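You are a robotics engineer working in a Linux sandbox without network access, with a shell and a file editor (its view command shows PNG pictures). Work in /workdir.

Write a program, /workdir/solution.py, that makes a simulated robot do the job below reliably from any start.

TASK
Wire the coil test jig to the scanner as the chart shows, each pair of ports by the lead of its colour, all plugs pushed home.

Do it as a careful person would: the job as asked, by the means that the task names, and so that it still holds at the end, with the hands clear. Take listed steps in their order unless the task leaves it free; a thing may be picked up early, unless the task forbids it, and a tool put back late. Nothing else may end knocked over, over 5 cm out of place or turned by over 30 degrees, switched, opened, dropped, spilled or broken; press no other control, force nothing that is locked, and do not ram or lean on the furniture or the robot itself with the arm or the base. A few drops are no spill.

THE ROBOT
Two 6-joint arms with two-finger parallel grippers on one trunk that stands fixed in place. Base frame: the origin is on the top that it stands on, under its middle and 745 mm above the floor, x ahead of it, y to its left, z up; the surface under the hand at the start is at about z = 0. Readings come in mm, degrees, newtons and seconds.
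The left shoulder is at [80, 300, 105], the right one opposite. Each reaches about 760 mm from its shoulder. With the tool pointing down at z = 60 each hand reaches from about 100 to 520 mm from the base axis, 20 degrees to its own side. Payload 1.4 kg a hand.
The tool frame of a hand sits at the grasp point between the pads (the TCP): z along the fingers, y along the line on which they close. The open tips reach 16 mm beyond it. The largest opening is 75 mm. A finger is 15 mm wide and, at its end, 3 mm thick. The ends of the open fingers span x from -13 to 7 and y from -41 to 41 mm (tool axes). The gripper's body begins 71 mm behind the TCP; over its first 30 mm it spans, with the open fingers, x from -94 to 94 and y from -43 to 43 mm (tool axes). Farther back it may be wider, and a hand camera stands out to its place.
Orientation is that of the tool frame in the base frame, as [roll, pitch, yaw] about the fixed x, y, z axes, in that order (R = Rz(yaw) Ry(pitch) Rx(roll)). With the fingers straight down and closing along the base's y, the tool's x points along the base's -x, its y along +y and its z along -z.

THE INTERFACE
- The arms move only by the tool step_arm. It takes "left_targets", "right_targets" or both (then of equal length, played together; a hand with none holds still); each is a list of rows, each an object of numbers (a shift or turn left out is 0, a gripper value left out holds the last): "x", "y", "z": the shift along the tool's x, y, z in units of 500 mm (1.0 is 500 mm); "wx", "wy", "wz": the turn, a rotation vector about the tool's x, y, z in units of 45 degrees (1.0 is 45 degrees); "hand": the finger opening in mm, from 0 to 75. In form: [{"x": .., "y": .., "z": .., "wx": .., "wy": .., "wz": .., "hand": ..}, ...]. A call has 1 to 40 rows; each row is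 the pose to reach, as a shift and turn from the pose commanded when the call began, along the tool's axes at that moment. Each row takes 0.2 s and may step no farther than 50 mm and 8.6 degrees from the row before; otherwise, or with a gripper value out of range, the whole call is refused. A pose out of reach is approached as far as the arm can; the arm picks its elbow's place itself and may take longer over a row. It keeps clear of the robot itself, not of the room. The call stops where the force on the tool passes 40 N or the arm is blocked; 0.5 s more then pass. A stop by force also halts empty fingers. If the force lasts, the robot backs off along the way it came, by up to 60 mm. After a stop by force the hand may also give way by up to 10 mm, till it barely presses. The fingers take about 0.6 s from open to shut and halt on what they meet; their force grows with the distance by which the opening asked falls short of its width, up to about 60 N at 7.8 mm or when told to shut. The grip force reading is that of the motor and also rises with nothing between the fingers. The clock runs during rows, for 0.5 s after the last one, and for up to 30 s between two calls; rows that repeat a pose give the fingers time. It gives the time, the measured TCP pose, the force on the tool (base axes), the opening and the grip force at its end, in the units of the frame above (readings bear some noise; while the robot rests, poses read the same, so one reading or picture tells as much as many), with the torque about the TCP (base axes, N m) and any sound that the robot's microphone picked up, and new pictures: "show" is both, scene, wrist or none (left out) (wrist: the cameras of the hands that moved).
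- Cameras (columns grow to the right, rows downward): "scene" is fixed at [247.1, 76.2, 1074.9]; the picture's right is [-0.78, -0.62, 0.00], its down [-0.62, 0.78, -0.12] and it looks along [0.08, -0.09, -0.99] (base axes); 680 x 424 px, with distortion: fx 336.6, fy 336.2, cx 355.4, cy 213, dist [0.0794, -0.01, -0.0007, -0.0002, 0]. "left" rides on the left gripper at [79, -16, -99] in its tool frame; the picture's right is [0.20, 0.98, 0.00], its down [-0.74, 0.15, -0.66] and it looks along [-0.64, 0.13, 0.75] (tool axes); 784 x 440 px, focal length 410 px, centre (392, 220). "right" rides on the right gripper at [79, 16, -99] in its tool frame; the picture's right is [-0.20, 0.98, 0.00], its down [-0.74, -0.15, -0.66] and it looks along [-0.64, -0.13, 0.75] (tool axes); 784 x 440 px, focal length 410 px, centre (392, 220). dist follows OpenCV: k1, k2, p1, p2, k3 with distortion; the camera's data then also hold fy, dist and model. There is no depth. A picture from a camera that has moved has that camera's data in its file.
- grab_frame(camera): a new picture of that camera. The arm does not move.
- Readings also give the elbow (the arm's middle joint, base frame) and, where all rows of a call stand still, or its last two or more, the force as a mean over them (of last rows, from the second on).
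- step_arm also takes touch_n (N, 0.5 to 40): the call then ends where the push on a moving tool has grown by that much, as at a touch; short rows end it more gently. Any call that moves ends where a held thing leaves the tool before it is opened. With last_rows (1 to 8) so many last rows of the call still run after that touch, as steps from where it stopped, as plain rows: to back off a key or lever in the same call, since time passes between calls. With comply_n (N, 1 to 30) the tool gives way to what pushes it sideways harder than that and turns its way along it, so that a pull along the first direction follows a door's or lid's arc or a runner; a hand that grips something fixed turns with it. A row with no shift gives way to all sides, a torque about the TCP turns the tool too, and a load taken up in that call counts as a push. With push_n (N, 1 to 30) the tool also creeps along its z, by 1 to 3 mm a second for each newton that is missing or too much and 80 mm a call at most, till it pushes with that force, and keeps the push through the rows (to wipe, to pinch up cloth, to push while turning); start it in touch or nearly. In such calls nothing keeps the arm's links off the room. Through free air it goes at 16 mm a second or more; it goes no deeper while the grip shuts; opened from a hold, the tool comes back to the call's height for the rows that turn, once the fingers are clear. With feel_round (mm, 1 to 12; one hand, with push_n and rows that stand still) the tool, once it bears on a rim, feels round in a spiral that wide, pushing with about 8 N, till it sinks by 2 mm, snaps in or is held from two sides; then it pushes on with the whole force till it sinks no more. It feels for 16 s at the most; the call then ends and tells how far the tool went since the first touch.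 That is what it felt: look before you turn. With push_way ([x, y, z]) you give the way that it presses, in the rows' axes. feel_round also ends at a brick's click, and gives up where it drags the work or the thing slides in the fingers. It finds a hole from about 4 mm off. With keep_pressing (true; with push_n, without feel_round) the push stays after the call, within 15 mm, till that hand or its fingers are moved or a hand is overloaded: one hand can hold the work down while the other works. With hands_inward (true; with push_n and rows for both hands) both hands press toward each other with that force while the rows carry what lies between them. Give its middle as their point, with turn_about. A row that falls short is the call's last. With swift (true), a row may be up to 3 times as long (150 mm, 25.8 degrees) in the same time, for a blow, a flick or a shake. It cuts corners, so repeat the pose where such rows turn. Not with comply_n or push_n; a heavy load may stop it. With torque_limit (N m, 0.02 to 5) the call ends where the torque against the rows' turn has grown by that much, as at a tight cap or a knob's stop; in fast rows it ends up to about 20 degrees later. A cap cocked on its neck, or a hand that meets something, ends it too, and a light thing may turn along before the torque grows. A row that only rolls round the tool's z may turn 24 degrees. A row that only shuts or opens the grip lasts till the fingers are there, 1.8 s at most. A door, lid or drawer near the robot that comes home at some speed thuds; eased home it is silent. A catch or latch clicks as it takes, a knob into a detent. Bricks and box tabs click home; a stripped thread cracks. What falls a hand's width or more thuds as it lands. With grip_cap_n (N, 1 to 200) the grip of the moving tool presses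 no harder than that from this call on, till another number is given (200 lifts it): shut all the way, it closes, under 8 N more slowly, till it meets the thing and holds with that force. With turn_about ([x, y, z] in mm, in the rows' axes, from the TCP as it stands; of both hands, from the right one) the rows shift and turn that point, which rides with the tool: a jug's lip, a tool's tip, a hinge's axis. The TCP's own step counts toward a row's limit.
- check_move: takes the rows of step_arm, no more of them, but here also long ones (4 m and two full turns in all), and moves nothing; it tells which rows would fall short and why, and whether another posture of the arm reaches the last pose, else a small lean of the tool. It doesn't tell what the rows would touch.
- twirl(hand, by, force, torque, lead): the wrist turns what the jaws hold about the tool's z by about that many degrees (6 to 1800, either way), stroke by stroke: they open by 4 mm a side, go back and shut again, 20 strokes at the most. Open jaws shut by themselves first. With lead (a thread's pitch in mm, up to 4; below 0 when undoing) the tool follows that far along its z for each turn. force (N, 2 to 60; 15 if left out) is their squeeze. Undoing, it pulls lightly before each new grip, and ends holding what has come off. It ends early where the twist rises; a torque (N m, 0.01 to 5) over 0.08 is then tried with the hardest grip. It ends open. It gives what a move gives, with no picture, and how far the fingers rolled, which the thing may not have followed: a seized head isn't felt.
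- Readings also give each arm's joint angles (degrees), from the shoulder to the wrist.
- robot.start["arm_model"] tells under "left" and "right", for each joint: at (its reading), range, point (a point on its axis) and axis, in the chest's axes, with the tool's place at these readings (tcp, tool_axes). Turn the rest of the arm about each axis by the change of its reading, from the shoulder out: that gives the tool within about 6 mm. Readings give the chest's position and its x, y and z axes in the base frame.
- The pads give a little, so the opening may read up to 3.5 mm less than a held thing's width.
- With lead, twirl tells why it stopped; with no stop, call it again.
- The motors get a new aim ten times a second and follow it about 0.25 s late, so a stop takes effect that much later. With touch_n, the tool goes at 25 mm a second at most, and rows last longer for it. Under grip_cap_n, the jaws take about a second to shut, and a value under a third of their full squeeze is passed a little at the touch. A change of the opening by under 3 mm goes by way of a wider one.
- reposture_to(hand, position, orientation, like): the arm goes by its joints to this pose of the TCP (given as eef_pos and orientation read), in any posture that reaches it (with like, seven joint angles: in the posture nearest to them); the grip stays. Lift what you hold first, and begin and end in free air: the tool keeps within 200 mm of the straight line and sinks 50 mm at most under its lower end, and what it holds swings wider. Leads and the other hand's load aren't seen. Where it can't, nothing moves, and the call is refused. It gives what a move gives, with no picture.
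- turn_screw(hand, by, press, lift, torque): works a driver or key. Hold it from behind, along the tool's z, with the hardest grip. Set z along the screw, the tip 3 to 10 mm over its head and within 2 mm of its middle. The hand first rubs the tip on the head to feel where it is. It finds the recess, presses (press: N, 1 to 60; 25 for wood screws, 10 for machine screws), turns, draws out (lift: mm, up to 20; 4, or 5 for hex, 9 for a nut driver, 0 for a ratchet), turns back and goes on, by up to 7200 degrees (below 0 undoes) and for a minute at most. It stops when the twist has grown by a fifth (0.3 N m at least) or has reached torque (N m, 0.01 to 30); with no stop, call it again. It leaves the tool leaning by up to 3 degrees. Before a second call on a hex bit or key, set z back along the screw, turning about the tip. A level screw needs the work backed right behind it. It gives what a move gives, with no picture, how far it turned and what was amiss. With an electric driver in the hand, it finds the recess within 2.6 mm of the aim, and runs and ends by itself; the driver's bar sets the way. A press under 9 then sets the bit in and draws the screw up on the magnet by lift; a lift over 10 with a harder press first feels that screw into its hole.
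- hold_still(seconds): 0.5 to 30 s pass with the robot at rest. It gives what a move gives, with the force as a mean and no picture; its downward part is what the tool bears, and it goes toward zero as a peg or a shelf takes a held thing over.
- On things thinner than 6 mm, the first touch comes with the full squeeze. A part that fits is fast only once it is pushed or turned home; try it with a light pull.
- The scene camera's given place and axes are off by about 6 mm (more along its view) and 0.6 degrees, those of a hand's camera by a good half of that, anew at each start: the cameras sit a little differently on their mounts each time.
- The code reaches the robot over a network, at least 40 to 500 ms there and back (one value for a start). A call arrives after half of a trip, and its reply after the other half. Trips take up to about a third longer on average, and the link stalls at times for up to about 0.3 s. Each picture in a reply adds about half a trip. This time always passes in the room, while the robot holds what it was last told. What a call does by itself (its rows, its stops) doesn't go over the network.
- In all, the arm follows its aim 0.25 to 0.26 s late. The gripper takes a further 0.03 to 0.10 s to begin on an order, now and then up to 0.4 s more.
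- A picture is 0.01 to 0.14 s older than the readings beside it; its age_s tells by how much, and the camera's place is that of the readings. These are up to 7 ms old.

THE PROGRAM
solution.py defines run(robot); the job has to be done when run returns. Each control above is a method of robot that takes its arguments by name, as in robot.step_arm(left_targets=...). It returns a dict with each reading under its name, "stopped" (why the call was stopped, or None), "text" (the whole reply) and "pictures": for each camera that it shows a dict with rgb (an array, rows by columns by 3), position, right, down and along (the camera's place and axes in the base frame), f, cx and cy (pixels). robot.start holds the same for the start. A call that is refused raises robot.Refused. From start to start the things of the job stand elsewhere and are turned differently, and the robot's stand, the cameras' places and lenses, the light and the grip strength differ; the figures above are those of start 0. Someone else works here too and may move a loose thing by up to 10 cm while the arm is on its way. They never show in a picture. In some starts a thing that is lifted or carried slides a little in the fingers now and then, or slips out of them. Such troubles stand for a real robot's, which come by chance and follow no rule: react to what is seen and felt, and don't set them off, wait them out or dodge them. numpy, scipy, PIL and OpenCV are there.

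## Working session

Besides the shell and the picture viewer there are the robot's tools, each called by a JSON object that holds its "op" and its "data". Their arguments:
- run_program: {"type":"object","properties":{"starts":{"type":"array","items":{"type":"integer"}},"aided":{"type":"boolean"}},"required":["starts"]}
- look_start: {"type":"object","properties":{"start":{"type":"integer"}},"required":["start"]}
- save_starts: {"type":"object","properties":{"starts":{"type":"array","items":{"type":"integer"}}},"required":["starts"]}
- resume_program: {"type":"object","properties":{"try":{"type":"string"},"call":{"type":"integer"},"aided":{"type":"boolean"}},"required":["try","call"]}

Start 0 reads:
clock: 0.0
left_eef_pos: [396.8, 293.6, 116.5]
left_orientation: [-179.4, -0.4, -179.8]
left_contact_force: [-0.3, 0.6, 0.0]
left_torque: [0.01, -0.01, 0.0]
left_grip_width: 74.9
left_grip_force: 0.1
left_joint angles: [0.7, 24.7, 0.0, 76.4, 79.3, 89.4, 0.9]
left_elbow: [190.0, 298.0, 344.9]
right_eef_pos: [398.2, -294.3, 124.4]
right_orientation: [179.3, -0.6, 179.6]
right_contact_force: [-0.2, 0.2, -1.2]
right_torque: [0.02, 0.0, 0.06]
right_grip_width: 74.9
right_grip_force: 0.0
right_joint angles: [0.5, 25.4, 0.0, 73.7, 81.5, 89.3, 0.9]
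right_elbow: [192.9, -299.1, 344.0]
chest position: [-0.0, -0.2, 105.1]
chest axes: [[1.0, 0.0, 0.0], [0.0, 1.0, 0.0], [0.0, 0.0, 1.0]]
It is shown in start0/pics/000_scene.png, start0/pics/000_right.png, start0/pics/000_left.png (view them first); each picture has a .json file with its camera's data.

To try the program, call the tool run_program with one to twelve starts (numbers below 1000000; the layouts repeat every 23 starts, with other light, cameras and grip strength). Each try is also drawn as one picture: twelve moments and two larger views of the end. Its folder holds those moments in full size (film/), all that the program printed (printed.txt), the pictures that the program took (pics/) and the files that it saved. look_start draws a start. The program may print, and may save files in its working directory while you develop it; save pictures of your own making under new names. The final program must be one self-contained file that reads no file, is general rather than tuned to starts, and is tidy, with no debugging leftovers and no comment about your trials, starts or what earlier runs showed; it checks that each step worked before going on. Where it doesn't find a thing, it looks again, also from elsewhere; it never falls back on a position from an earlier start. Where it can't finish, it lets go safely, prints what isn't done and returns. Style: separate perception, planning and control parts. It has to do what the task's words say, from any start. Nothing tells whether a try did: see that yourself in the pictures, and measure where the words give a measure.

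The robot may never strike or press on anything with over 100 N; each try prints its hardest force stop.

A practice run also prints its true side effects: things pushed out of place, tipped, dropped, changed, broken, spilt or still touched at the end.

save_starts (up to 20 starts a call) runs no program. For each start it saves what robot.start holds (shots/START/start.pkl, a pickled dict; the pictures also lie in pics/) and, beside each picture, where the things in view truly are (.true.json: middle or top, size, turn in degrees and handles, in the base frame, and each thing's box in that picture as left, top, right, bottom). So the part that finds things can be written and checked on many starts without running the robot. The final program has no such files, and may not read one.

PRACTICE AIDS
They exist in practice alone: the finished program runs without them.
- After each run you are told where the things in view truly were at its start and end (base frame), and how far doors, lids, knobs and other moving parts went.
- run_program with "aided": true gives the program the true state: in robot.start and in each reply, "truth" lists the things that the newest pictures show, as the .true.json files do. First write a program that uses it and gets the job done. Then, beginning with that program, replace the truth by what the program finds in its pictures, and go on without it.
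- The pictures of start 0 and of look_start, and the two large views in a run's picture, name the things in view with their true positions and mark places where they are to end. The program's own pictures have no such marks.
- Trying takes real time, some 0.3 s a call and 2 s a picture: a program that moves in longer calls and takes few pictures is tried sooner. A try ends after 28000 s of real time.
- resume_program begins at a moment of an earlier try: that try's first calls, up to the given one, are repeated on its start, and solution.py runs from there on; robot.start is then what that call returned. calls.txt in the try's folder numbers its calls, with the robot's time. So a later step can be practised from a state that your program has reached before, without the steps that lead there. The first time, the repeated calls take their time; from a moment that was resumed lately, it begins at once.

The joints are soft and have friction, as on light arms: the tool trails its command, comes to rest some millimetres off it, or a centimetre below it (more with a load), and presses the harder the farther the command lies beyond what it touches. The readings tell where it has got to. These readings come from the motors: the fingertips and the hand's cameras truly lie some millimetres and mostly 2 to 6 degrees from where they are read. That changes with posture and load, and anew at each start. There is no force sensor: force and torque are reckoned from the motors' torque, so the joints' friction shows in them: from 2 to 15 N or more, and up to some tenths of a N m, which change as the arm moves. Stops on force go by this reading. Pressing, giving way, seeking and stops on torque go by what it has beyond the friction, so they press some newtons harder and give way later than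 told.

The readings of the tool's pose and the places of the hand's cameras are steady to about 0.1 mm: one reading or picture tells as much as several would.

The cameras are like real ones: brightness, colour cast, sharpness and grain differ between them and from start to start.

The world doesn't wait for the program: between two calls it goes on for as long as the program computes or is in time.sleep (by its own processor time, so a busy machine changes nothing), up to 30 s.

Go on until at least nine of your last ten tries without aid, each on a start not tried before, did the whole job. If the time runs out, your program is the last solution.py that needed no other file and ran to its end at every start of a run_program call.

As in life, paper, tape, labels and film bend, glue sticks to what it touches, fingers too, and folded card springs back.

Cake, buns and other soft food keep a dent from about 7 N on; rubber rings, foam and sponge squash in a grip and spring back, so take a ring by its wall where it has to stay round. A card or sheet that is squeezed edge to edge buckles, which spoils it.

```bash
cd /workdir; ls -laR . | head -50; cat start0/pics/*.json; nproc; free -g; python3 -c "import cv2, numpy, scipy; print(cv2.__version__, numpy.__version__, scipy.__version__)"; pip list 2>/dev/null
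```

```text
.:
total 16
drwxr-xr-x  4 agent agent 4096 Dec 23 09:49 .
drwxr-xr-x 22 root  root  4096 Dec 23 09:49 ..
drwxr-xr-x  2 agent agent 4096 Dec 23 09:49 pics
drwxr-xr-x  3 agent agent 4096 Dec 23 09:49 start0

./pics:
total 8
drwxr-xr-x 2 agent agent 4096 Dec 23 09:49 .
drwxr-xr-x 4 agent agent 4096 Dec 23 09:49 ..

./start0:
total 12
drwxr-xr-x 3 agent agent 4096 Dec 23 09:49 .
drwxr-xr-x 4 agent agent 4096 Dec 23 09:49 ..
drwxr-xr-x 2 agent agent 4096 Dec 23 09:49 pics

./start0/pics:
total 1288
drwxr-xr-x 2 agent agent   4096 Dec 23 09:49 .
drwxr-xr-x 3 agent agent   4096 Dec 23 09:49 ..
-rw-r--r-- 1 agent agent    196 Jan  1  1970 000_left.json
-rw-r--r-- 1 agent agent 347855 Jan  1  1970 000_left.png
-rw-r--r-- 1 agent agent    197 Jan  1  1970 000_right.json
-rw-r--r-- 1 agent agent 496678 Jan  1  1970 000_right.png
-rw-r--r-- 1 agent agent    270 Jan  1  1970 000_scene.json
-rw-r--r-- 1 agent agent 447553 Jan  1  1970 000_scene.png
{"position": [318.3, 278.6, 216.2], "right": [-0.2066, 0.9784, -0.0092], "down": [0.7416, 0.1627, 0.6508], "along": [0.6382, 0.1277, -0.7592], "f": 410.5, "cx": 392.0, "cy": 220.0, "age_s": 0.097}{"position": [320.8, -277.8, 225.2], "right": [0.2097, 0.9777, 0.0101], "down": [0.7434, -0.1661, 0.6479], "along": [0.6351, -0.1283, -0.7617], "f": 410.5, "cx": 392.0, "cy": 220.0, "age_s": 0.108}{"position": [247.1, 76.2, 1074.9], "right": [-0.781, -0.6246, 0.0], "down": [-0.62, 0.7752, -0.1208], "along": [0.0755, -0.0944, -0.9927], "f": 336.6, "cx": 355.4, "cy": 213.0, "fy": 336.2, "dist": [0.0794, -0.01, -0.0007, -0.0002, 0], "model": "radial", "age_s": 0.11}2
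               total        used        free      shared  buff/cache   available
Mem:               3           0           3           0           0           3
Swap:              0           0           0
4.12.0 2.3.5 1.16.1
```

View /workdir/start0/pics/000_scene.png

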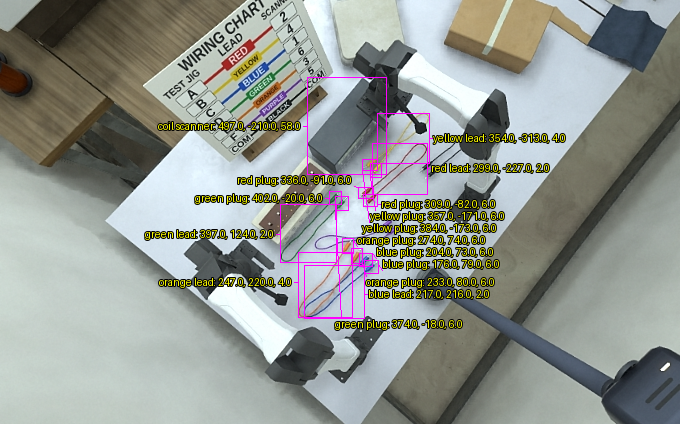

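View /workdir/start0/pics/000_right.png

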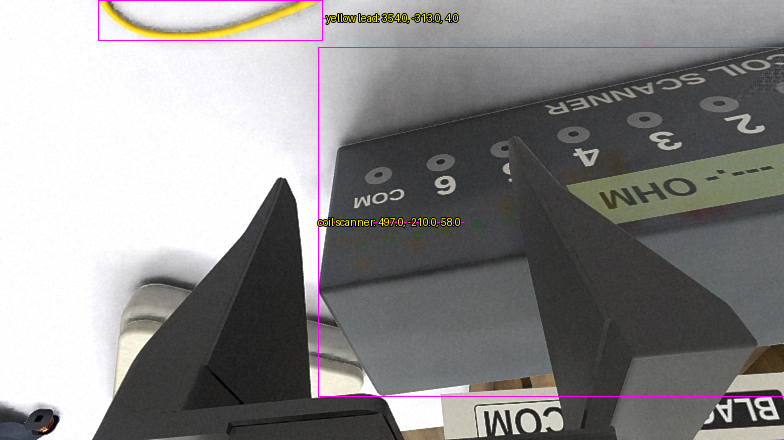

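View /workdir/start0/pics/000_left.png

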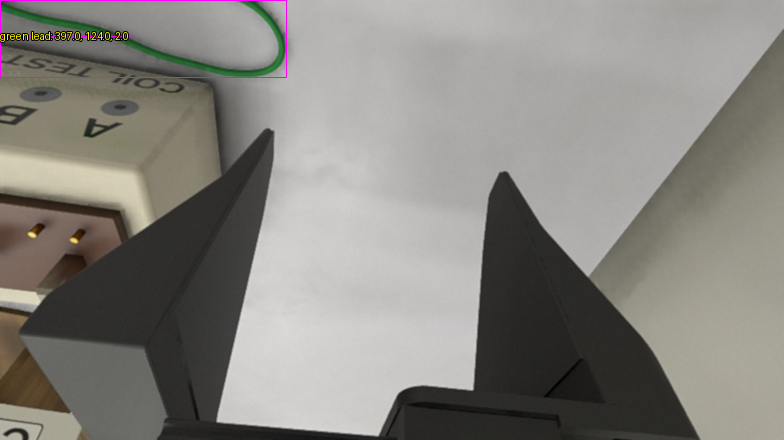

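{"op": "save_starts", "data": {"starts": [0,1,2,3,4,5,6,7,8,9,10,11]}}

```text
shots/0: start.pkl, pics/000_scene.true.json, pics/000_right.true.json, pics/000_left.true.json
shots/1: start.pkl, pics/000_scene.true.json, pics/000_right.true.json, pics/000_left.true.json
shots/2: start.pkl, pics/000_scene.true.json, pics/000_right.true.json, pics/000_left.true.json
shots/3: start.pkl, pics/000_scene.true.json, pics/000_right.true.json, pics/000_left.true.json
shots/4: start.pkl, pics/000_scene.true.json, pics/000_right.true.json, pics/000_left.true.json
shots/5: start.pkl, pics/000_scene.true.json, pics/000_right.true.json, pics/000_left.true.json
shots/6: start.pkl, pics/000_scene.true.json, pics/000_right.true.json, pics/000_left.true.json
shots/7: start.pkl, pics/000_scene.true.json, pics/000_right.true.json, pics/000_left.true.json
shots/8: start.pkl, pics/000_scene.true.json, pics/000_right.true.json, pics/000_left.true.json
shots/9: start.pkl, pics/000_scene.true.json, pics/000_right.true.json, pics/000_left.true.json
shots/10: start.pkl, pics/000_scene.true.json, pics/000_right.true.json, pics/000_left.true.json
shots/11: start.pkl, pics/000_scene.true.json, pics/000_right.true.json, pics/000_left.true.json
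```

{"op": "save_starts", "data": {"starts": [12,13,14,15,16,17,18,19,20,21,22]}}

```text
shots/12: start.pkl, pics/000_scene.true.json, pics/000_right.true.json, pics/000_left.true.json
shots/13: start.pkl, pics/000_scene.true.json, pics/000_right.true.json, pics/000_left.true.json
shots/14: start.pkl, pics/000_scene.true.json, pics/000_right.true.json, pics/000_left.true.json
shots/15: start.pkl, pics/000_scene.true.json, pics/000_right.true.json, pics/000_left.true.json
shots/16: start.pkl, pics/000_scene.true.json, pics/000_right.true.json, pics/000_left.true.json
shots/17: start.pkl, pics/000_scene.true.json, pics/000_right.true.json, pics/000_left.true.json
shots/18: start.pkl, pics/000_scene.true.json, pics/000_right.true.json, pics/000_left.true.json
shots/19: start.pkl, pics/000_scene.true.json, pics/000_right.true.json, pics/000_left.true.json
shots/20: start.pkl, pics/000_scene.true.json, pics/000_right.true.json, pics/000_left.true.json
shots/21: start.pkl, pics/000_scene.true.json, pics/000_right.true.json, pics/000_left.true.json
shots/22: start.pkl, pics/000_scene.true.json, pics/000_right.true.json, pics/000_left.true.json
```

```bash
cd /workdir; ls -R shots/0; cat shots/0/pics/*.true.json; python3 -c "
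import pickle
d=pickle.load(open('shots/0/start.pkl','rb'))
for k,v in d.items():
    if k=='pictures':
        for c,p in v.items(): print(c,{a:(b if a!='rgb' else b.shape) for a,b in p.items()})
    else: print(k,':',v)
"
```

```text
shots/0:
pics
start.pkl

shots/0/pics:
000_left.json
000_left.png
000_left.true.json
000_right.json
000_right.png
000_right.true.json
000_scene.json
000_scene.png
000_scene.true.json
{"time_s": 0.0, "things": [{"name": "coil scanner", "centre": [497.0, -210.0, 58.0], "size": [260.0, 105.0, 115.0], "yaw": -90.0, "tilt": 0, "foot_top_z": [0.0, 115.0]}, {"name": "red lead", "centre": [299.0, -227.0, 2.0], "corners": [[306.0, -108.0, 6.0], [271.0, -326.0, 2.0], [295.0, -331.0, 2.0], [331.0, -116.0, 6.0]], "top_z": 6.0}, {"name": "red plug", "centre": [309.0, -82.0, 6.0], "size": [12.0, 12.0, 56.0], "yaw": 156.0, "tilt": 90, "foot_top_z": [0.0, 12.0]}, {"name": "red plug", "centre": [336.0, -91.0, 6.0], "size": [12.0, 12.0, 56.0], "yaw": -12.0, "tilt": 90, "foot_top_z": [0.0, 13.0]}, {"name": "yellow lead", "centre": [354.0, -313.0, 4.0], "corners": [[358.0, -197.0, 6.0], [332.0, -417.0, 2.0], [352.0, -419.0, 2.0], [378.0, -199.0, 6.0]], "top_z": 8.0}, {"name": "yellow plug", "centre": [357.0, -171.0, 6.0], "size": [12.0, 12.0, 56.0], "yaw": -174.0, "tilt": 90, "foot_top_z": [0.0, 13.0]}, {"name": "yellow plug", "centre": [384.0, -173.0, 6.0], "size": [12.0, 12.0, 56.0], "yaw": -15.0, "tilt": 90, "foot_top_z": [-1.0, 13.0]}, {"name": "blue lead", "centre": [217.0, 216.0, 2.0], "corners": [[231.0, 318.0, 2.0], [181.0, 105.0, 6.0], [207.0, 99.0, 6.0], [253.0, 312.0, 2.0]], "top_z": 6.0}, {"name": "blue plug", "centre": [204.0, 73.0, 6.0], "size": [12.0, 12.0, 56.0], "yaw": -7.0, "tilt": 90, "foot_top_z": [0.0, 12.0]}, {"name": "blue plug", "centre":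 [176.0, 79.0, 6.0], "size": [12.0, 12.0, 56.0], "yaw": -12.0, "tilt": 90, "foot_top_z": [0.0, 13.0]}, {"name": "green lead", "centre": [397.0, 124.0, 2.0], "corners": [[391.0, 231.0, 2.0], [376.0, 8.0, 6.0], [404.0, 6.0, 6.0], [414.0, 233.0, 2.0]], "top_z": 6.0, "box": [0, 0, 286, 77]}, {"name": "green plug", "centre": [402.0, -20.0, 6.0], "size": [12.0, 12.0, 56.0], "yaw": -176.0, "tilt": 90, "foot_top_z": [0.0, 13.0]}, {"name": "green plug", "centre": [374.0, -18.0, 6.0], "size": [12.0, 12.0, 56.0], "yaw": -7.0, "tilt": 90, "foot_top_z": [0.0, 13.0]}, {"name": "orange lead", "centre": [247.0, 220.0, 4.0], "corners": [[262.0, 327.0, 3.0], [242.0, 324.0, 5.0], [229.0, 106.0, 6.0], [272.0, 100.0, 6.0]], "top_z": 6.0}, {"name": "orange plug", "centre": [274.0, 74.0, 6.0], "size": [12.0, 12.0, 56.0], "yaw": -174.0, "tilt": 90, "foot_top_z": [-1.0, 13.0]}, {"name": "orange plug", "centre": [233.0, 80.0, 6.0], "size": [12.0, 12.0, 56.0], "yaw": -172.0, "tilt": 90, "foot_top_z": [-1.0, 13.0]}]}{"time_s": 0.0, "things": [{"name": "coil scanner", "centre": [497.0, -210.0, 58.0], "size": [260.0, 105.0, 115.0], "yaw": -90.0, "tilt": 0, "foot_top_z": [0.0, 115.0], "box": [318, 47, 784, 396]}, {"name": "red lead", "centre": [299.0, -227.0, 2.0], "corners": [[306.0, -108.0, 6.0], [271.0, -326.0, 2.0], [295.0, -331.0, 2.0], [331.0, -116.0, 6.0]], "top_z": 6.0}, {"name": "red plug", "centre": [309.0, -82.0, 6.0], "size": [12.0, 12.0, 56.0], "yaw": 156.0, "tilt": 90, "foot_top_z": [0.0, 12.0]}, {"name": "red plug", "centre": [336.0, -91.0, 6.0], "size": [12.0, 12.0, 56.0], "yaw": -12.0, "tilt": 90, "foot_top_z": [0.0, 13.0]}, {"name": "yellow lead", "centre": [354.0, -313.0, 4.0], "corners": [[358.0, -197.0, 6.0], [332.0, -417.0, 2.0], [352.0, -419.0, 2.0], [378.0, -199.0, 6.0]], "top_z":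 8.0, "box": [98, 0, 322, 40]}, {"name": "yellow plug", "centre": [357.0, -171.0, 6.0], "size": [12.0, 12.0, 56.0], "yaw": -174.0, "tilt": 90, "foot_top_z": [0.0, 13.0]}, {"name": "yellow plug", "centre": [384.0, -173.0, 6.0], "size": [12.0, 12.0, 56.0], "yaw": -15.0, "tilt": 90, "foot_top_z": [-1.0, 13.0]}, {"name": "blue lead", "centre": [217.0, 216.0, 2.0], "corners": [[231.0, 318.0, 2.0], [181.0, 105.0, 6.0], [207.0, 99.0, 6.0], [253.0, 312.0, 2.0]], "top_z": 6.0}, {"name": "blue plug", "centre": [204.0, 73.0, 6.0], "size": [12.0, 12.0, 56.0], "yaw": -7.0, "tilt": 90, "foot_top_z": [0.0, 12.0]}, {"name": "blue plug", "centre": [176.0, 79.0, 6.0], "size": [12.0, 12.0, 56.0], "yaw": -12.0, "tilt": 90, "foot_top_z": [0.0, 13.0]}, {"name": "green lead", "centre": [397.0, 124.0, 2.0], "corners": [[391.0, 231.0, 2.0], [376.0, 8.0, 6.0], [404.0, 6.0, 6.0], [414.0, 233.0, 2.0]], "top_z": 6.0}, {"name": "green plug", "centre": [402.0, -20.0, 6.0], "size": [12.0, 12.0, 56.0], "yaw": -176.0, "tilt": 90, "foot_top_z": [0.0, 13.0]}, {"name": "green plug", "centre": [374.0, -18.0, 6.0], "size": [12.0, 12.0, 56.0], "yaw": -7.0, "tilt": 90, "foot_top_z": [0.0, 13.0]}, {"name": "orange lead", "centre": [247.0, 220.0, 4.0], "corners": [[262.0, 327.0, 3.0], [242.0, 324.0, 5.0], [229.0, 106.0, 6.0], [272.0, 100.0, 6.0]], "top_z": 6.0}, {"name": "orange plug", "centre": [274.0, 74.0, 6.0], "size": [12.0, 12.0, 56.0], "yaw": -174.0, "tilt": 90, "foot_top_z": [-1.0, 13.0]}, {"name": "orange plug", "centre": [233.0, 80.0, 6.0], "size": [12.0, 12.0, 56.0], "yaw": -172.0, "tilt": 90, "foot_top_z": [-1.0, 13.0]}]}{"time_s": 0.0, "things": [{"name": "coil scanner", "centre": [497.0, -210.0, 58.0], "size": [260.0, 105.0, 115.0], "yaw": -90.0, "tilt": 0, "foot_top_z": [0.0, 115.0], "box": [307, 77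, 386, 174]}, {"name": "red lead", "centre": [299.0, -227.0, 2.0], "corners": [[306.0, -108.0, 6.0], [271.0, -326.0, 2.0], [295.0, -331.0, 2.0], [331.0, -116.0, 6.0]], "top_z": 6.0, "box": [372, 143, 427, 194]}, {"name": "red plug", "centre": [309.0, -82.0, 6.0], "size": [12.0, 12.0, 56.0], "yaw": 156.0, "tilt": 90, "foot_top_z": [0.0, 12.0], "box": [363, 194, 377, 206]}, {"name": "red plug", "centre": [336.0, -91.0, 6.0], "size": [12.0, 12.0, 56.0], "yaw": -12.0, "tilt": 90, "foot_top_z": [0.0, 13.0], "box": [358, 187, 373, 198]}, {"name": "yellow lead", "centre": [354.0, -313.0, 4.0], "corners": [[358.0, -197.0, 6.0], [332.0, -417.0, 2.0], [352.0, -419.0, 2.0], [378.0, -199.0, 6.0]], "top_z": 8.0, "box": [377, 113, 429, 163]}, {"name": "yellow plug", "centre": [357.0, -171.0, 6.0], "size": [12.0, 12.0, 56.0], "yaw": -174.0, "tilt": 90, "foot_top_z": [0.0, 13.0], "box": [370, 163, 381, 177]}, {"name": "yellow plug", "centre": [384.0, -173.0, 6.0], "size": [12.0, 12.0, 56.0], "yaw": -15.0, "tilt": 90, "foot_top_z": [-1.0, 13.0], "box": [362, 159, 377, 170]}, {"name": "blue lead", "centre": [217.0, 216.0, 2.0], "corners": [[231.0, 318.0, 2.0], [181.0, 105.0, 6.0], [207.0, 99.0, 6.0], [253.0, 312.0, 2.0]], "top_z": 6.0, "box": [304, 265, 364, 318]}, {"name": "blue plug", "centre": [204.0, 73.0, 6.0], "size": [12.0, 12.0, 56.0], "yaw": -7.0, "tilt": 90, "foot_top_z": [0.0, 12.0], "box": [359, 253, 372, 266]}, {"name": "blue plug", "centre": [176.0, 79.0, 6.0], "size": [12.0, 12.0, 56.0], "yaw": -12.0, "tilt": 90, "foot_top_z": [0.0, 13.0], "box": [364, 260, 378, 273]}, {"name": "green lead", "centre": [397.0, 124.0, 2.0], "corners": [[391.0, 231.0, 2.0], [376.0, 8.0, 6.0], [404.0, 6.0, 6.0], [414.0, 233.0, 2.0]], "top_z": 6.0, "box": [280, 204, 336, 262]}, {"name": "green plug",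 "centre": [402.0, -20.0, 6.0], "size": [12.0, 12.0, 56.0], "yaw": -176.0, "tilt": 90, "foot_top_z": [0.0, 13.0], "box": [329, 191, 341, 204]}, {"name": "green plug", "centre": [374.0, -18.0, 6.0], "size": [12.0, 12.0, 56.0], "yaw": -7.0, "tilt": 90, "foot_top_z": [0.0, 13.0], "box": [335, 196, 348, 210]}, {"name": "orange lead", "centre": [247.0, 220.0, 4.0], "corners": [[262.0, 327.0, 3.0], [242.0, 324.0, 5.0], [229.0, 106.0, 6.0], [272.0, 100.0, 6.0]], "top_z": 6.0, "box": [298, 252, 352, 317]}, {"name": "orange plug", "centre": [274.0, 74.0, 6.0], "size": [12.0, 12.0, 56.0], "yaw": -174.0, "tilt": 90, "foot_top_z": [-1.0, 13.0], "box": [342, 238, 353, 253]}, {"name": "orange plug", "centre": [233.0, 80.0, 6.0], "size": [12.0, 12.0, 56.0], "yaw": -172.0, "tilt": 90, "foot_top_z": [-1.0, 13.0], "box": [351, 248, 362, 263]}]}stopped : None
text : clock: 0.0
left_eef_pos: [396.8, 293.6, 116.5]
left_orientation: [-179.4, -0.4, -179.8]
left_contact_force: [-0.3, 0.6, 0.0]
left_torque: [0.01, -0.01, 0.0]
left_grip_width: 74.9
left_grip_force: 0.1
left_joint angles: [0.7, 24.7, 0.0, 76.4, 79.3, 89.4, 0.9]
left_elbow: [190.0, 298.0, 344.9]
right_eef_pos: [398.2, -294.3, 124.4]
right_orientation: [179.3, -0.6, 179.6]
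right_contact_force: [-0.2, 0.2, -1.2]
right_torque: [0.02, 0.0, 0.06]
right_grip_width: 74.9
right_grip_force: 0.0
right_joint angles: [0.5, 25.4, 0.0, 73.7, 81.5, 89.3, 0.9]
right_elbow: [192.9, -299.1, 344.0]
chest position: [-0.0, -0.2, 105.1]
chest axes: [[1.0, 0.0, 0.0], [0.0, 1.0, 0.0], [0.0, 0.0, 1.0]]
clock : 0.0
left_eef_pos : [396.8, 293.6, 116.5]
left_orientation : [-179.4, -0.4, -179.8]
left_contact_force : [-0.3, 0.6, 0.0]
left_torque : [0.01, -0.01, 0.0]
left_grip_width : 74.9
left_grip_force : 0.1
left_joint angles : [0.7, 24.7, 0.0, 76.4, 79.3, 89.4, 0.9]
left_elbow : [190.0, 298.0, 344.9]
right_eef_pos : [398.2, -294.3, 124.4]
right_orientation : [179.3, -0.6, 179.6]
right_contact_force : [-0.2, 0.2, -1.2]
right_torque : [0.02, 0.0, 0.06]
right_grip_width : 74.9
right_grip_force : 0.0
right_joint angles : [0.5, 25.4, 0.0, 73.7, 81.5, 89.3, 0.9]
right_elbow : [192.9, -299.1, 344.0]
chest position : [-0.0, -0.2, 105.1]
chest axes : [[1.0, 0.0, 0.0], [0.0, 1.0, 0.0], [0.0, 0.0, 1.0]]
scene {'position': array([ 247.1,   76.2, 1074.9]), 'right': array([-0.781 , -0.6246,  0.    ]), 'down': array([-0.62  ,  0.7752, -0.1208]), 'along': array([ 0.0755, -0.0944, -0.9927]), 'f': 336.6, 'cx': 355.4, 'cy': 213.0, 'fy': 336.2, 'dist': array([ 0.0794, -0.01  , -0.0007, -0.0002,  0.    ]), 'model': 'radial', 'age_s': 0.11, 'rgb': (424, 680, 3)}
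right {'position': array([ 320.8, -277.8,  225.2]), 'right': array([0.2097, 0.9777, 0.0101]), 'down': array([ 0.7434, -0.1661,  0.6479]), 'along': array([ 0.6351, -0.1283, -0.7617]), 'f': 410.5, 'cx': 392.0, 'cy': 220.0, 'age_s': 0.108, 'rgb': (440, 784, 3)}
left {'position': array([318.3, 278.6, 216.2]), 'right': array([-0.2066,  0.9784, -0.0092]), 'down': array([0.7416, 0.1627, 0.6508]), 'along': array([ 0.6382,  0.1277, -0.7592]), 'f': 410.5, 'cx': 392.0, 'cy': 220.0, 'age_s': 0.097, 'rgb': (440, 784, 3)}
arm_model : {'left': {'at': [0.65, 24.71, 0.0, 76.39, 79.28, 89.36, 0.87], 'range': [[-148.0, 173.0], [-88.0, 118.0], [0.0, 0.0], [2.0, 175.0], [-88.0, 88.0], [2.0, 178.0], [-118.0, 118.0]], 'point': [[60.0, 300.0, -40.9], [80.0, 299.7, 0.0], [80.0, 299.7, 0.0], [190.3, 298.5, 239.9], [442.3, 295.6, 251.6], [481.3, 295.2, 177.3], [441.6, 295.3, 142.3]], 'axis': [[0.0, 0.0, -1.0], [0.0114, 0.9999, 0.0], [0.0, 0.0, 0.0], [0.0114, 0.9999, 0.0], [0.0114, 0.9999, 0.0], [0.9999, -0.0114, -0.0065], [0.0067, 0.011, 0.9999]], 'slides': [False, False, False, False, False, False, False], 'tcp': [396.7, 293.6, 11.6], 'tool_axes': [[-1.0, -0.0038, 0.0067], [-0.0038, 0.9999, -0.011], [-0.0067, -0.011, -0.9999]]}, 'right': {'at': [0.51, 25.36, 0.0, 73.68, 81.53, 89.32, 0.9], 'range': [[-148.0, 173.0], [-88.0, 118.0], [0.0, 0.0], [2.0, 175.0], [-88.0, 88.0], [2.0, 178.0], [-118.0, 118.0]], 'point': [[60.0, -300.0, -40.9], [80.0, -299.8, 0.0], [80.0, -299.8, 0.0], [193.1, -298.8, 238.6], [444.5, -296.5, 259.3], [483.2, -296.2, 185.0], [443.4, -296.2, 150.1]], 'axis': [[0.0, 0.0, 1.0], [-0.0089, 1.0, 0.0], [0.0, 0.0, 0.0], [-0.0089, 1.0, 0.0], [-0.0089, 1.0, 0.0], [-0.9999, -0.0089, 0.0099], [-0.01, 0.0118, -0.9999]], 'slides': [False, False, False, False, False, False, False], 'tcp':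 [398.1, -294.3, 19.5], 'tool_axes': [[-0.9999, 0.0067, 0.0101], [0.0068, 0.9999, 0.0117], [-0.01, 0.0118, -0.9999]]}}
```

```bash
cd /workdir; mkdir -p v; cat > tools.py <<'E'
import pickle, json, numpy as np, cv2
def load(s): return pickle.load(open(f'/workdir/shots/{s}/start.pkl','rb'))
def truth(s): return json.load(open(f'/workdir/shots/{s}/pics/000_scene.true.json'))['things']
def save(name,rgb): cv2.imwrite(f'/workdir/v/{name}.png',np.ascontiguousarray(rgb[...,::-1]))
def grid(ims,n):
    h=max(i.shape[0] for i in ims); w=max(i.shape[1] for i in ims)
    rows=(len(ims)+n-1)//n
    out=np.zeros((rows*h,n*w,3),np.uint8)
    for k,i in enumerate(ims):
        out[k//n*h:k//n*h+i.shape[0],k%n*w:k%n*w+i.shape[1]]=i
    return out
E
python3 -c "
from tools import *
im=load(0)['pictures']['scene']['rgb']
save('a',cv2.resize(im[0:350,120:520],None,fx=3.5,fy=3.5,interpolation=cv2.INTER_CUBIC))
save('b',grid([load(s)['pictures']['scene']['rgb'] for s in range(1,10)],3))
for s in range(23):
    t=truth(s)
    print(s,[(x['name'],x['centre'],x.get('size'),x.get('yaw')) for x in t if 'plug' not in x['name'] and 'lead' not in x['name']],[x['name'][:-5] for x in t if 'lead' in x['name']])
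"
```

```text
0 [('coil scanner', [497.0, -210.0, 58.0], [260.0, 105.0, 115.0], -90.0)] ['red', 'yellow', 'blue', 'green', 'orange']
1 [('coil scanner', [497.0, -210.0, 58.0], [260.0, 105.0, 115.0], -90.0)] ['red', 'yellow', 'blue', 'green', 'orange']
2 [('coil scanner', [497.0, -210.0, 58.0], [260.0, 105.0, 115.0], -90.0)] ['red', 'yellow', 'blue', 'green', 'orange']
3 [('coil scanner', [498.0, -160.0, 58.0], [260.0, 105.0, 115.0], -90.0)] ['red', 'yellow', 'blue', 'green', 'orange']
4 [('coil scanner', [497.0, -60.0, 58.0], [260.0, 105.0, 115.0], -90.0)] ['red', 'yellow', 'blue', 'green', 'orange']
5 [('coil scanner', [497.0, -110.0, 58.0], [260.0, 105.0, 115.0], -90.0)] ['red', 'yellow', 'blue', 'green', 'orange']
6 [('coil scanner', [497.0, -110.0, 58.0], [260.0, 105.0, 115.0], -90.0)] ['red', 'yellow', 'blue', 'green', 'orange']
7 [('coil scanner', [497.0, -210.0, 58.0], [260.0, 105.0, 115.0], -90.0)] ['red', 'yellow', 'blue', 'green', 'orange', 'purple', 'black']
8 [('coil scanner', [497.0, -210.0, 58.0], [260.0, 105.0, 115.0], -90.0)] ['red', 'yellow', 'blue', 'green', 'orange']
9 [('coil scanner', [498.0, -210.0, 58.0], [260.0, 105.0, 115.0], -90.0)] ['red', 'yellow', 'blue', 'green', 'orange']
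10 [('coil scanner', [497.0, -110.0, 58.0], [260.0, 105.0, 115.0], -90.0)] ['red', 'yellow', 'blue', 'green', 'orange']
11 [('coil scanner', [497.0, -110.0, 58.0], [260.0, 105.0, 115.0], -90.0)] ['red', 'yellow', 'blue', 'green', 'orange']
12 [('coil scanner', [497.0, -10.0, 58.0], [260.0, 105.0, 115.0], -90.0)] ['red', 'yellow', 'blue', 'green', 'orange']
13 [('coil scanner', [497.0, -110.0, 58.0], [260.0, 105.0, 115.0], -90.0)] ['red', 'yellow', 'blue', 'green', 'orange']
14 [('coil scanner', [497.0, -10.0, 58.0], [260.0, 105.0, 115.0], -90.0)] ['red', 'yellow', 'blue', 'green', 'orange']
15 [('coil scanner', [497.0, -160.0, 58.0], [260.0, 105.0, 115.0], -90.0)] ['red', 'yellow', 'blue', 'green', 'orange']
16 [('coil scanner', [497.0, -110.0, 58.0], [260.0, 105.0, 115.0], -90.0)] ['red', 'yellow', 'blue', 'green', 'orange']
17 [('coil scanner', [497.0, -110.0, 58.0], [260.0, 105.0, 115.0], -90.0)] ['red', 'yellow', 'blue', 'green', 'orange']
18 [('coil scanner', [497.0, -110.0, 58.0], [260.0, 105.0, 115.0], -90.0)] ['red', 'yellow', 'blue', 'green', 'orange']
19 [('coil scanner', [497.0, -110.0, 58.0], [260.0, 105.0, 115.0], -90.0)] ['red', 'yellow', 'blue', 'green', 'orange']
20 [('coil scanner', [497.0, -110.0, 58.0], [260.0, 105.0, 115.0], -90.0)] ['red', 'yellow', 'blue', 'green', 'orange']
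21 [('coil scanner', [498.0, -210.0, 58.0], [260.0, 105.0, 115.0], -90.0)] ['red', 'yellow', 'blue', 'green', 'orange']
22 [('coil scanner', [497.0, -110.0, 58.0], [260.0, 105.0, 115.0], -90.0)] ['red', 'yellow', 'blue', 'green', 'orange']
```

View /workdir/v/a.png

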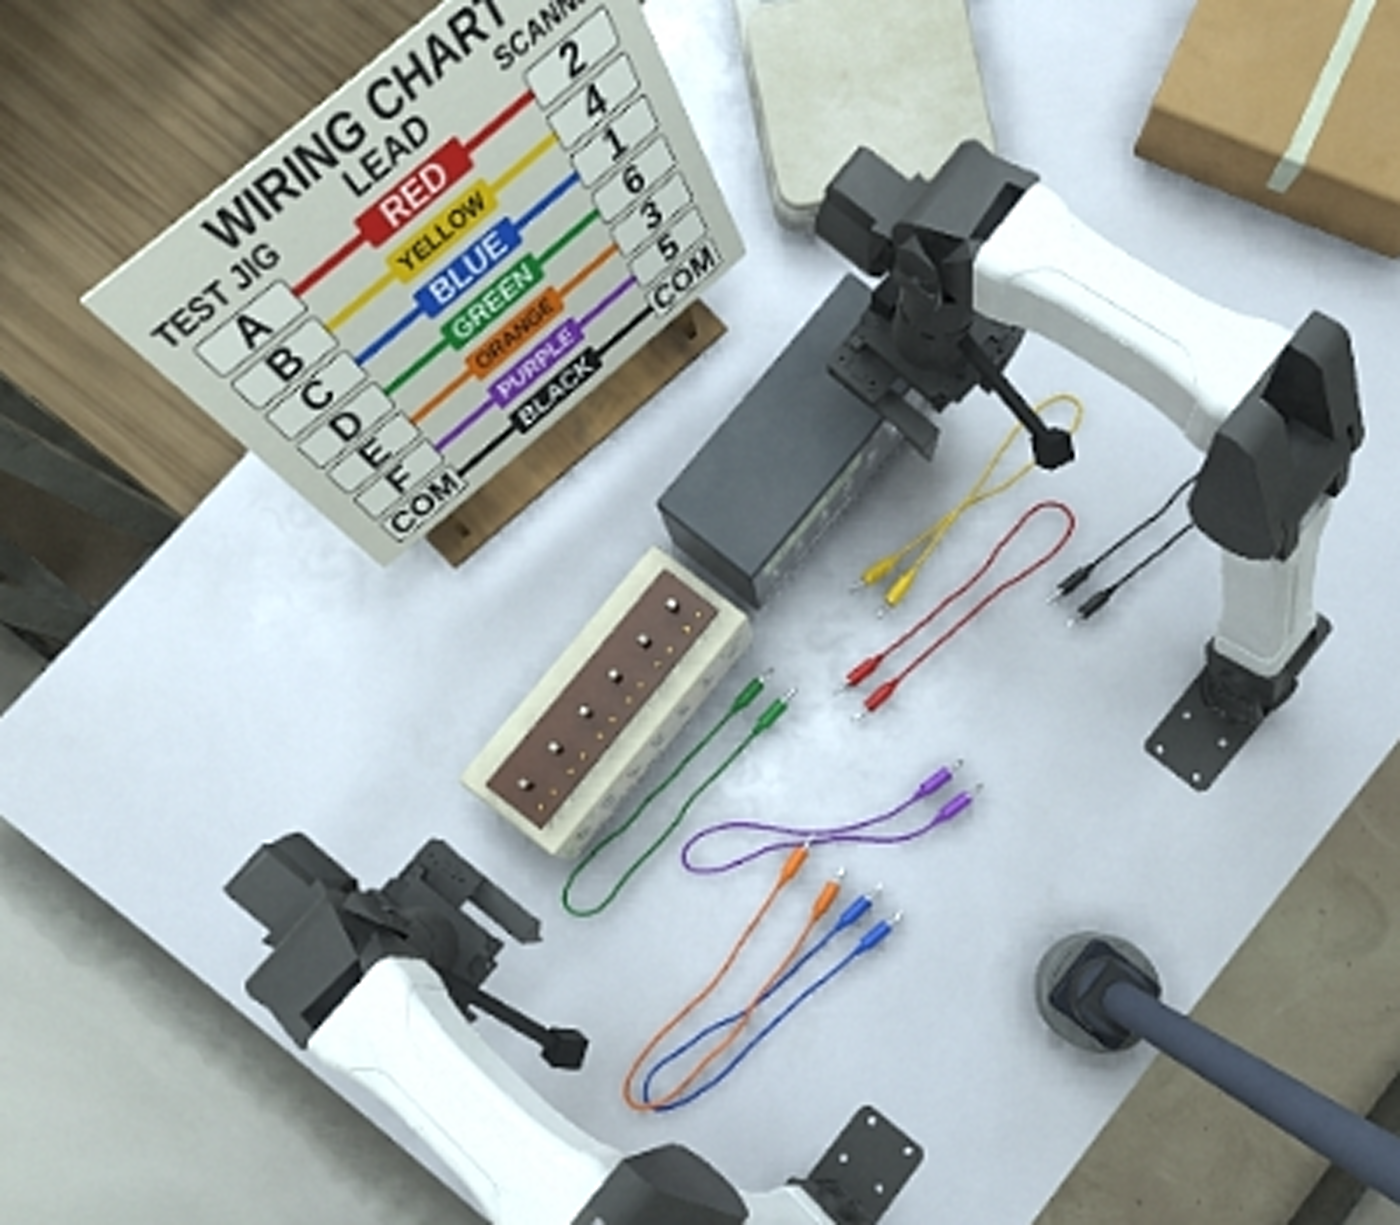

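View /workdir/v/b.png

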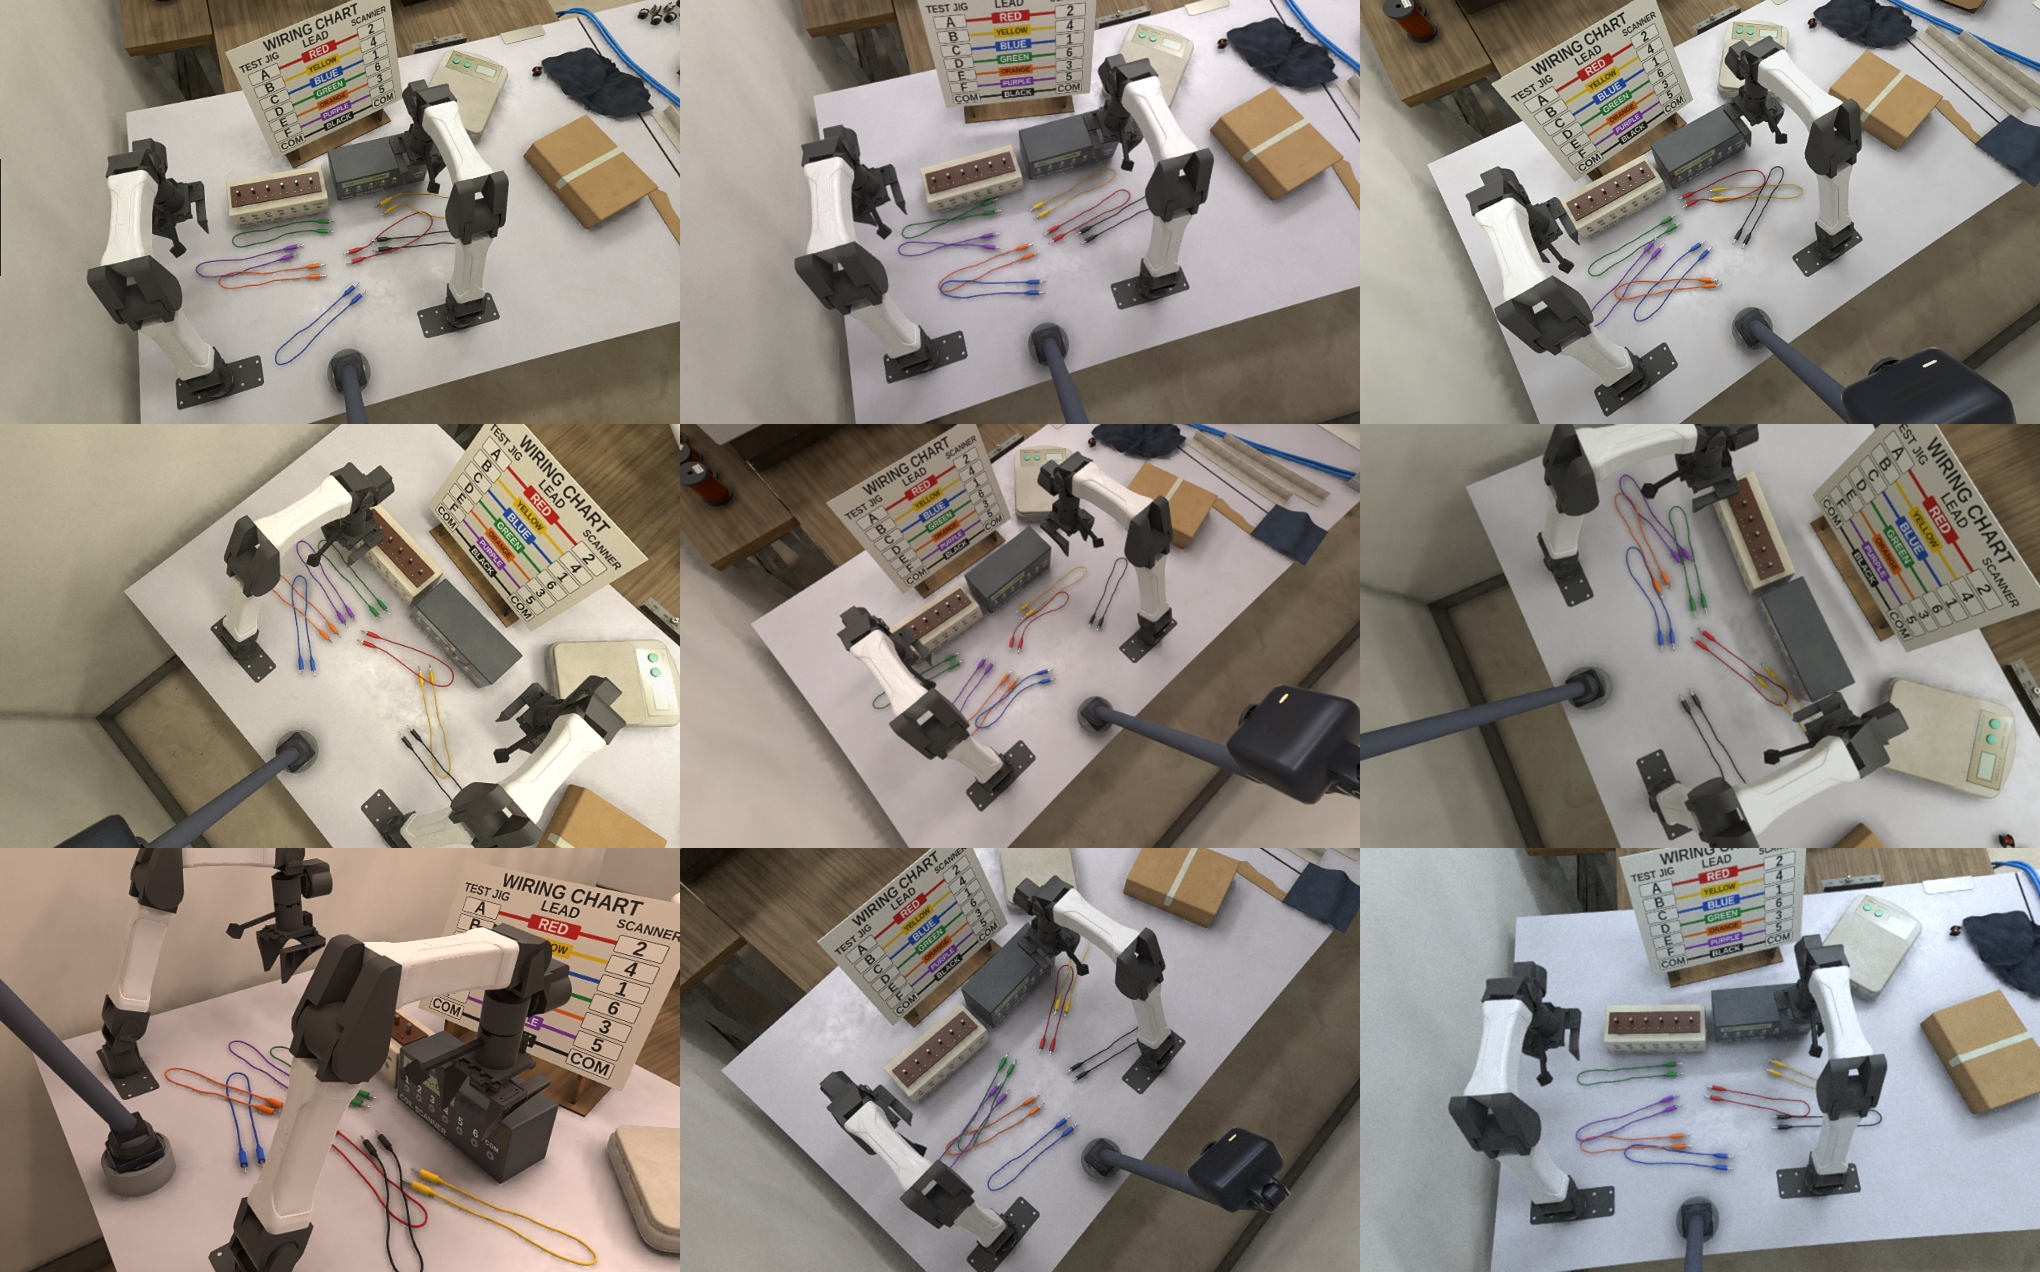

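```bash
cd /workdir; python3 -c "
from tools import *
save('a',grid([load(s)['pictures']['scene']['rgb'] for s in range(10,19)],3))
save('b',grid([load(s)['pictures']['scene']['rgb'] for s in range(19,23)],2))
for s in range(23):
    d=load(s); p=d['pictures']['scene']; print(s,p['position'],p['along'],p['f'],p['rgb'].shape,p.get('dist'),p.get('model'),d['left_eef_pos'],d['right_eef_pos'],d['chest position'], d['pictures']['left']['f'],d['pictures']['left']['rgb'].shape, d['pictures']['left'].get('dist'))
"
```

```text
0 [ 247.1   76.2 1074.9] [ 0.0755 -0.0944 -0.9927] 336.6 (424, 680, 3) [ 0.0794 -0.01   -0.0007 -0.0002  0.    ] radial [396.8, 293.6, 116.5] [398.2, -294.3, 124.4] [-0.0, -0.2, 105.1] 410.5 (440, 784, 3) None
1 [ -16.5  -21.7 1029. ] [ 0.3635 -0.0974 -0.9265] 395.4 (424, 680, 3) [ 0.0794 -0.01   -0.0007 -0.0002  0.    ] radial [397.8, 294.1, 126.2] [397.5, -293.6, 131.8] [0.1, -0.1, 105.1] 410.5 (440, 784, 3) None
2 [  26.5   27.2 1018.9] [ 0.3045 -0.0898 -0.9483] 371.2 (424, 680, 3) [ 0.0794 -0.01   -0.0007 -0.0002  0.    ] radial [398.0, 294.7, 122.2] [398.1, -294.6, 132.7] [-0.0, -0.1, 105.2] 410.5 (440, 784, 3) None
3 [  3.3 107.1 993.4] [ 0.2886 -0.1869 -0.939 ] 364.6 (424, 680, 3) [ 0.0794 -0.01   -0.0007 -0.0002  0.    ] radial [398.0, 293.5, 127.8] [397.7, -295.7, 132.7] [0.1, 0.1, 105.1] 410.5 (440, 784, 3) None
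4 [ 144.   -52.8 1098.5] [ 0.1402  0.1577 -0.9775] 419.1 (424, 680, 3) [ 0.0794 -0.01   -0.0007 -0.0002  0.    ] radial [398.0, 294.1, 111.8] [397.9, -294.6, 124.0] [0.1, 0.3, 105.0] 410.5 (440, 784, 3) None
5 [  38.3  199.4 1029.4] [ 0.2336 -0.2104 -0.9493] 343.2 (424, 680, 3) [ 0.0794 -0.01   -0.0007 -0.0002  0.    ] radial [397.9, 294.1, 116.4] [397.9, -294.6, 124.3] [-0.2, 0.0, 104.9] 410.5 (440, 784, 3) None
6 [ 275.4 -111.6 1064.4] [ 0.0401  0.0869 -0.9954] 441.0 (424, 680, 3) [ 0.0794 -0.01   -0.0007 -0.0002  0.    ] radial [397.8, 294.1, 117.9] [397.7, -294.5, 125.2] [-0.1, -0.1, 105.0] 410.5 (440, 784, 3) None
7 [ -70.5 -701.1  654.9] [ 0.4578  0.6781 -0.575 ] 555.7 (424, 680, 3) [ 0.0794 -0.01   -0.0007 -0.0002  0.    ] radial [397.8, 293.3, 127.0] [396.9, -293.4, 131.9] [-0.1, -0.1, 105.0] 410.5 (440, 784, 3) None
8 [  30.7  197.  1350. ] [ 0.1841 -0.2124 -0.9597] 516.9 (424, 680, 3) [ 0.0794 -0.01   -0.0007 -0.0002  0.    ] radial [397.8, 293.4, 127.5] [397.8, -296.8, 131.9] [-0.1, -0.2, 105.1] 410.5 (440, 784, 3) None
9 [  54.   -58.9 1047.3] [ 0.3094 -0.0303 -0.9505] 403.2 (424, 680, 3) [ 0.0794 -0.01   -0.0007 -0.0002  0.    ] radial [397.3, 294.7, 126.4] [397.3, -293.5, 132.1] [-0.1, 0.1, 105.1] 410.5 (440, 784, 3) None
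10 [  11.9   51.6 1046.3] [ 0.3148 -0.0212 -0.9489] 462.5 (424, 680, 3) [ 0.0794 -0.01   -0.0007 -0.0002  0.    ] radial [394.9, 293.3, 119.3] [398.4, -294.4, 125.1] [-0.1, 0.0, 104.9] 410.5 (440, 784, 3) None
11 [  71.2 -113.9 1033.9] [ 0.2001  0.1877 -0.9616] 382.3 (424, 680, 3) [ 0.0794 -0.01   -0.0007 -0.0002  0.    ] radial [397.7, 294.0, 118.5] [397.7, -294.6, 126.0] [0.0, -0.0, 105.0] 410.5 (440, 784, 3) None
12 [ 182.1 -443.6  919.1] [ 0.1481  0.5239 -0.8388] 490.1 (424, 680, 3) [ 0.0794 -0.01   -0.0007 -0.0002  0.    ] radial [397.2, 294.1, 117.4] [397.6, -294.1, 124.6] [-0.2, -0.0, 104.8] 410.5 (440, 784, 3) None
13 [ 254.6 -190.8 1057.4] [ 0.0651  0.1469 -0.987 ] 448.2 (424, 680, 3) [ 0.0794 -0.01   -0.0007 -0.0002  0.    ] radial [397.5, 294.2, 113.8] [398.5, -295.1, 124.8] [0.1, -0.1, 105.1] 410.5 (440, 784, 3) None
14 [-210.1 -433.8  764.7] [ 0.4753  0.5982 -0.6452] 553.7 (424, 680, 3) [ 0.0794 -0.01   -0.0007 -0.0002  0.    ] radial [397.5, 294.2, 116.9] [397.9, -294.9, 124.7] [0.1, -0.2, 105.0] 410.5 (440, 784, 3) None
15 [-16.1  79.5 992.9] [ 0.3303 -0.1309 -0.9347] 369.1 (424, 680, 3) [ 0.0794 -0.01   -0.0007 -0.0002  0.    ] radial [397.4, 293.7, 127.5] [397.5, -295.7, 132.1] [0.0, 0.2, 104.9] 410.5 (440, 784, 3) None
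16 [  60.1 -116.1 1022. ] [ 0.2246  0.1672 -0.96  ] 361.6 (424, 680, 3) [ 0.0794 -0.01   -0.0007 -0.0002  0.    ] radial [397.5, 294.0, 119.1] [397.4, -294.3, 125.9] [0.0, 0.1, 105.1] 410.5 (440, 784, 3) None
17 [ 231.8 -146.6 1041.5] [ 0.0455  0.1534 -0.9871] 424.4 (424, 680, 3) [ 0.0794 -0.01   -0.0007 -0.0002  0.    ] radial [396.7, 294.3, 116.8] [398.1, -294.5, 124.6] [0.0, 0.1, 105.0] 410.5 (440, 784, 3) None
18 [  62.  -125.7 1057.5] [ 0.2151  0.2091 -0.9539] 403.1 (424, 680, 3) [ 0.0794 -0.01   -0.0007 -0.0002  0.    ] radial [397.5, 294.7, 117.4] [397.7, -294.0, 125.3] [-0.0, -0.1, 105.0] 410.5 (440, 784, 3) None
19 [-421.  -400.9  530. ] [ 0.7602  0.5091 -0.4036] 553.9 (424, 680, 3) [ 0.0794 -0.01   -0.0007 -0.0002  0.    ] radial [398.1, 293.1, 115.6] [398.6, -295.4, 124.5] [0.1, -0.1, 104.9] 410.5 (440, 784, 3) None
20 [ 207.2   32.6 1089.3] [ 0.1423  0.0351 -0.9892] 383.3 (424, 680, 3) [ 0.0794 -0.01   -0.0007 -0.0002  0.    ] radial [398.0, 293.9, 117.7] [398.3, -295.7, 125.3] [0.0, 0.1, 105.2] 410.5 (440, 784, 3) None
21 [ 108.8   87.2 1038. ] [ 0.1752 -0.1604 -0.9714] 353.6 (424, 680, 3) [ 0.0794 -0.01   -0.0007 -0.0002  0.    ] radial [398.2, 293.8, 113.2] [398.1, -294.4, 125.5] [0.0, -0.1, 105.3] 410.5 (440, 784, 3) None
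22 [ 186.4 -108.8 1076.2] [ 0.0976  0.1501 -0.9838] 377.0 (424, 680, 3) [ 0.0794 -0.01   -0.0007 -0.0002  0.    ] radial [398.4, 293.9, 117.9] [398.0, -295.7, 125.1] [0.0, -0.1, 104.9] 410.5 (440, 784, 3) None
```

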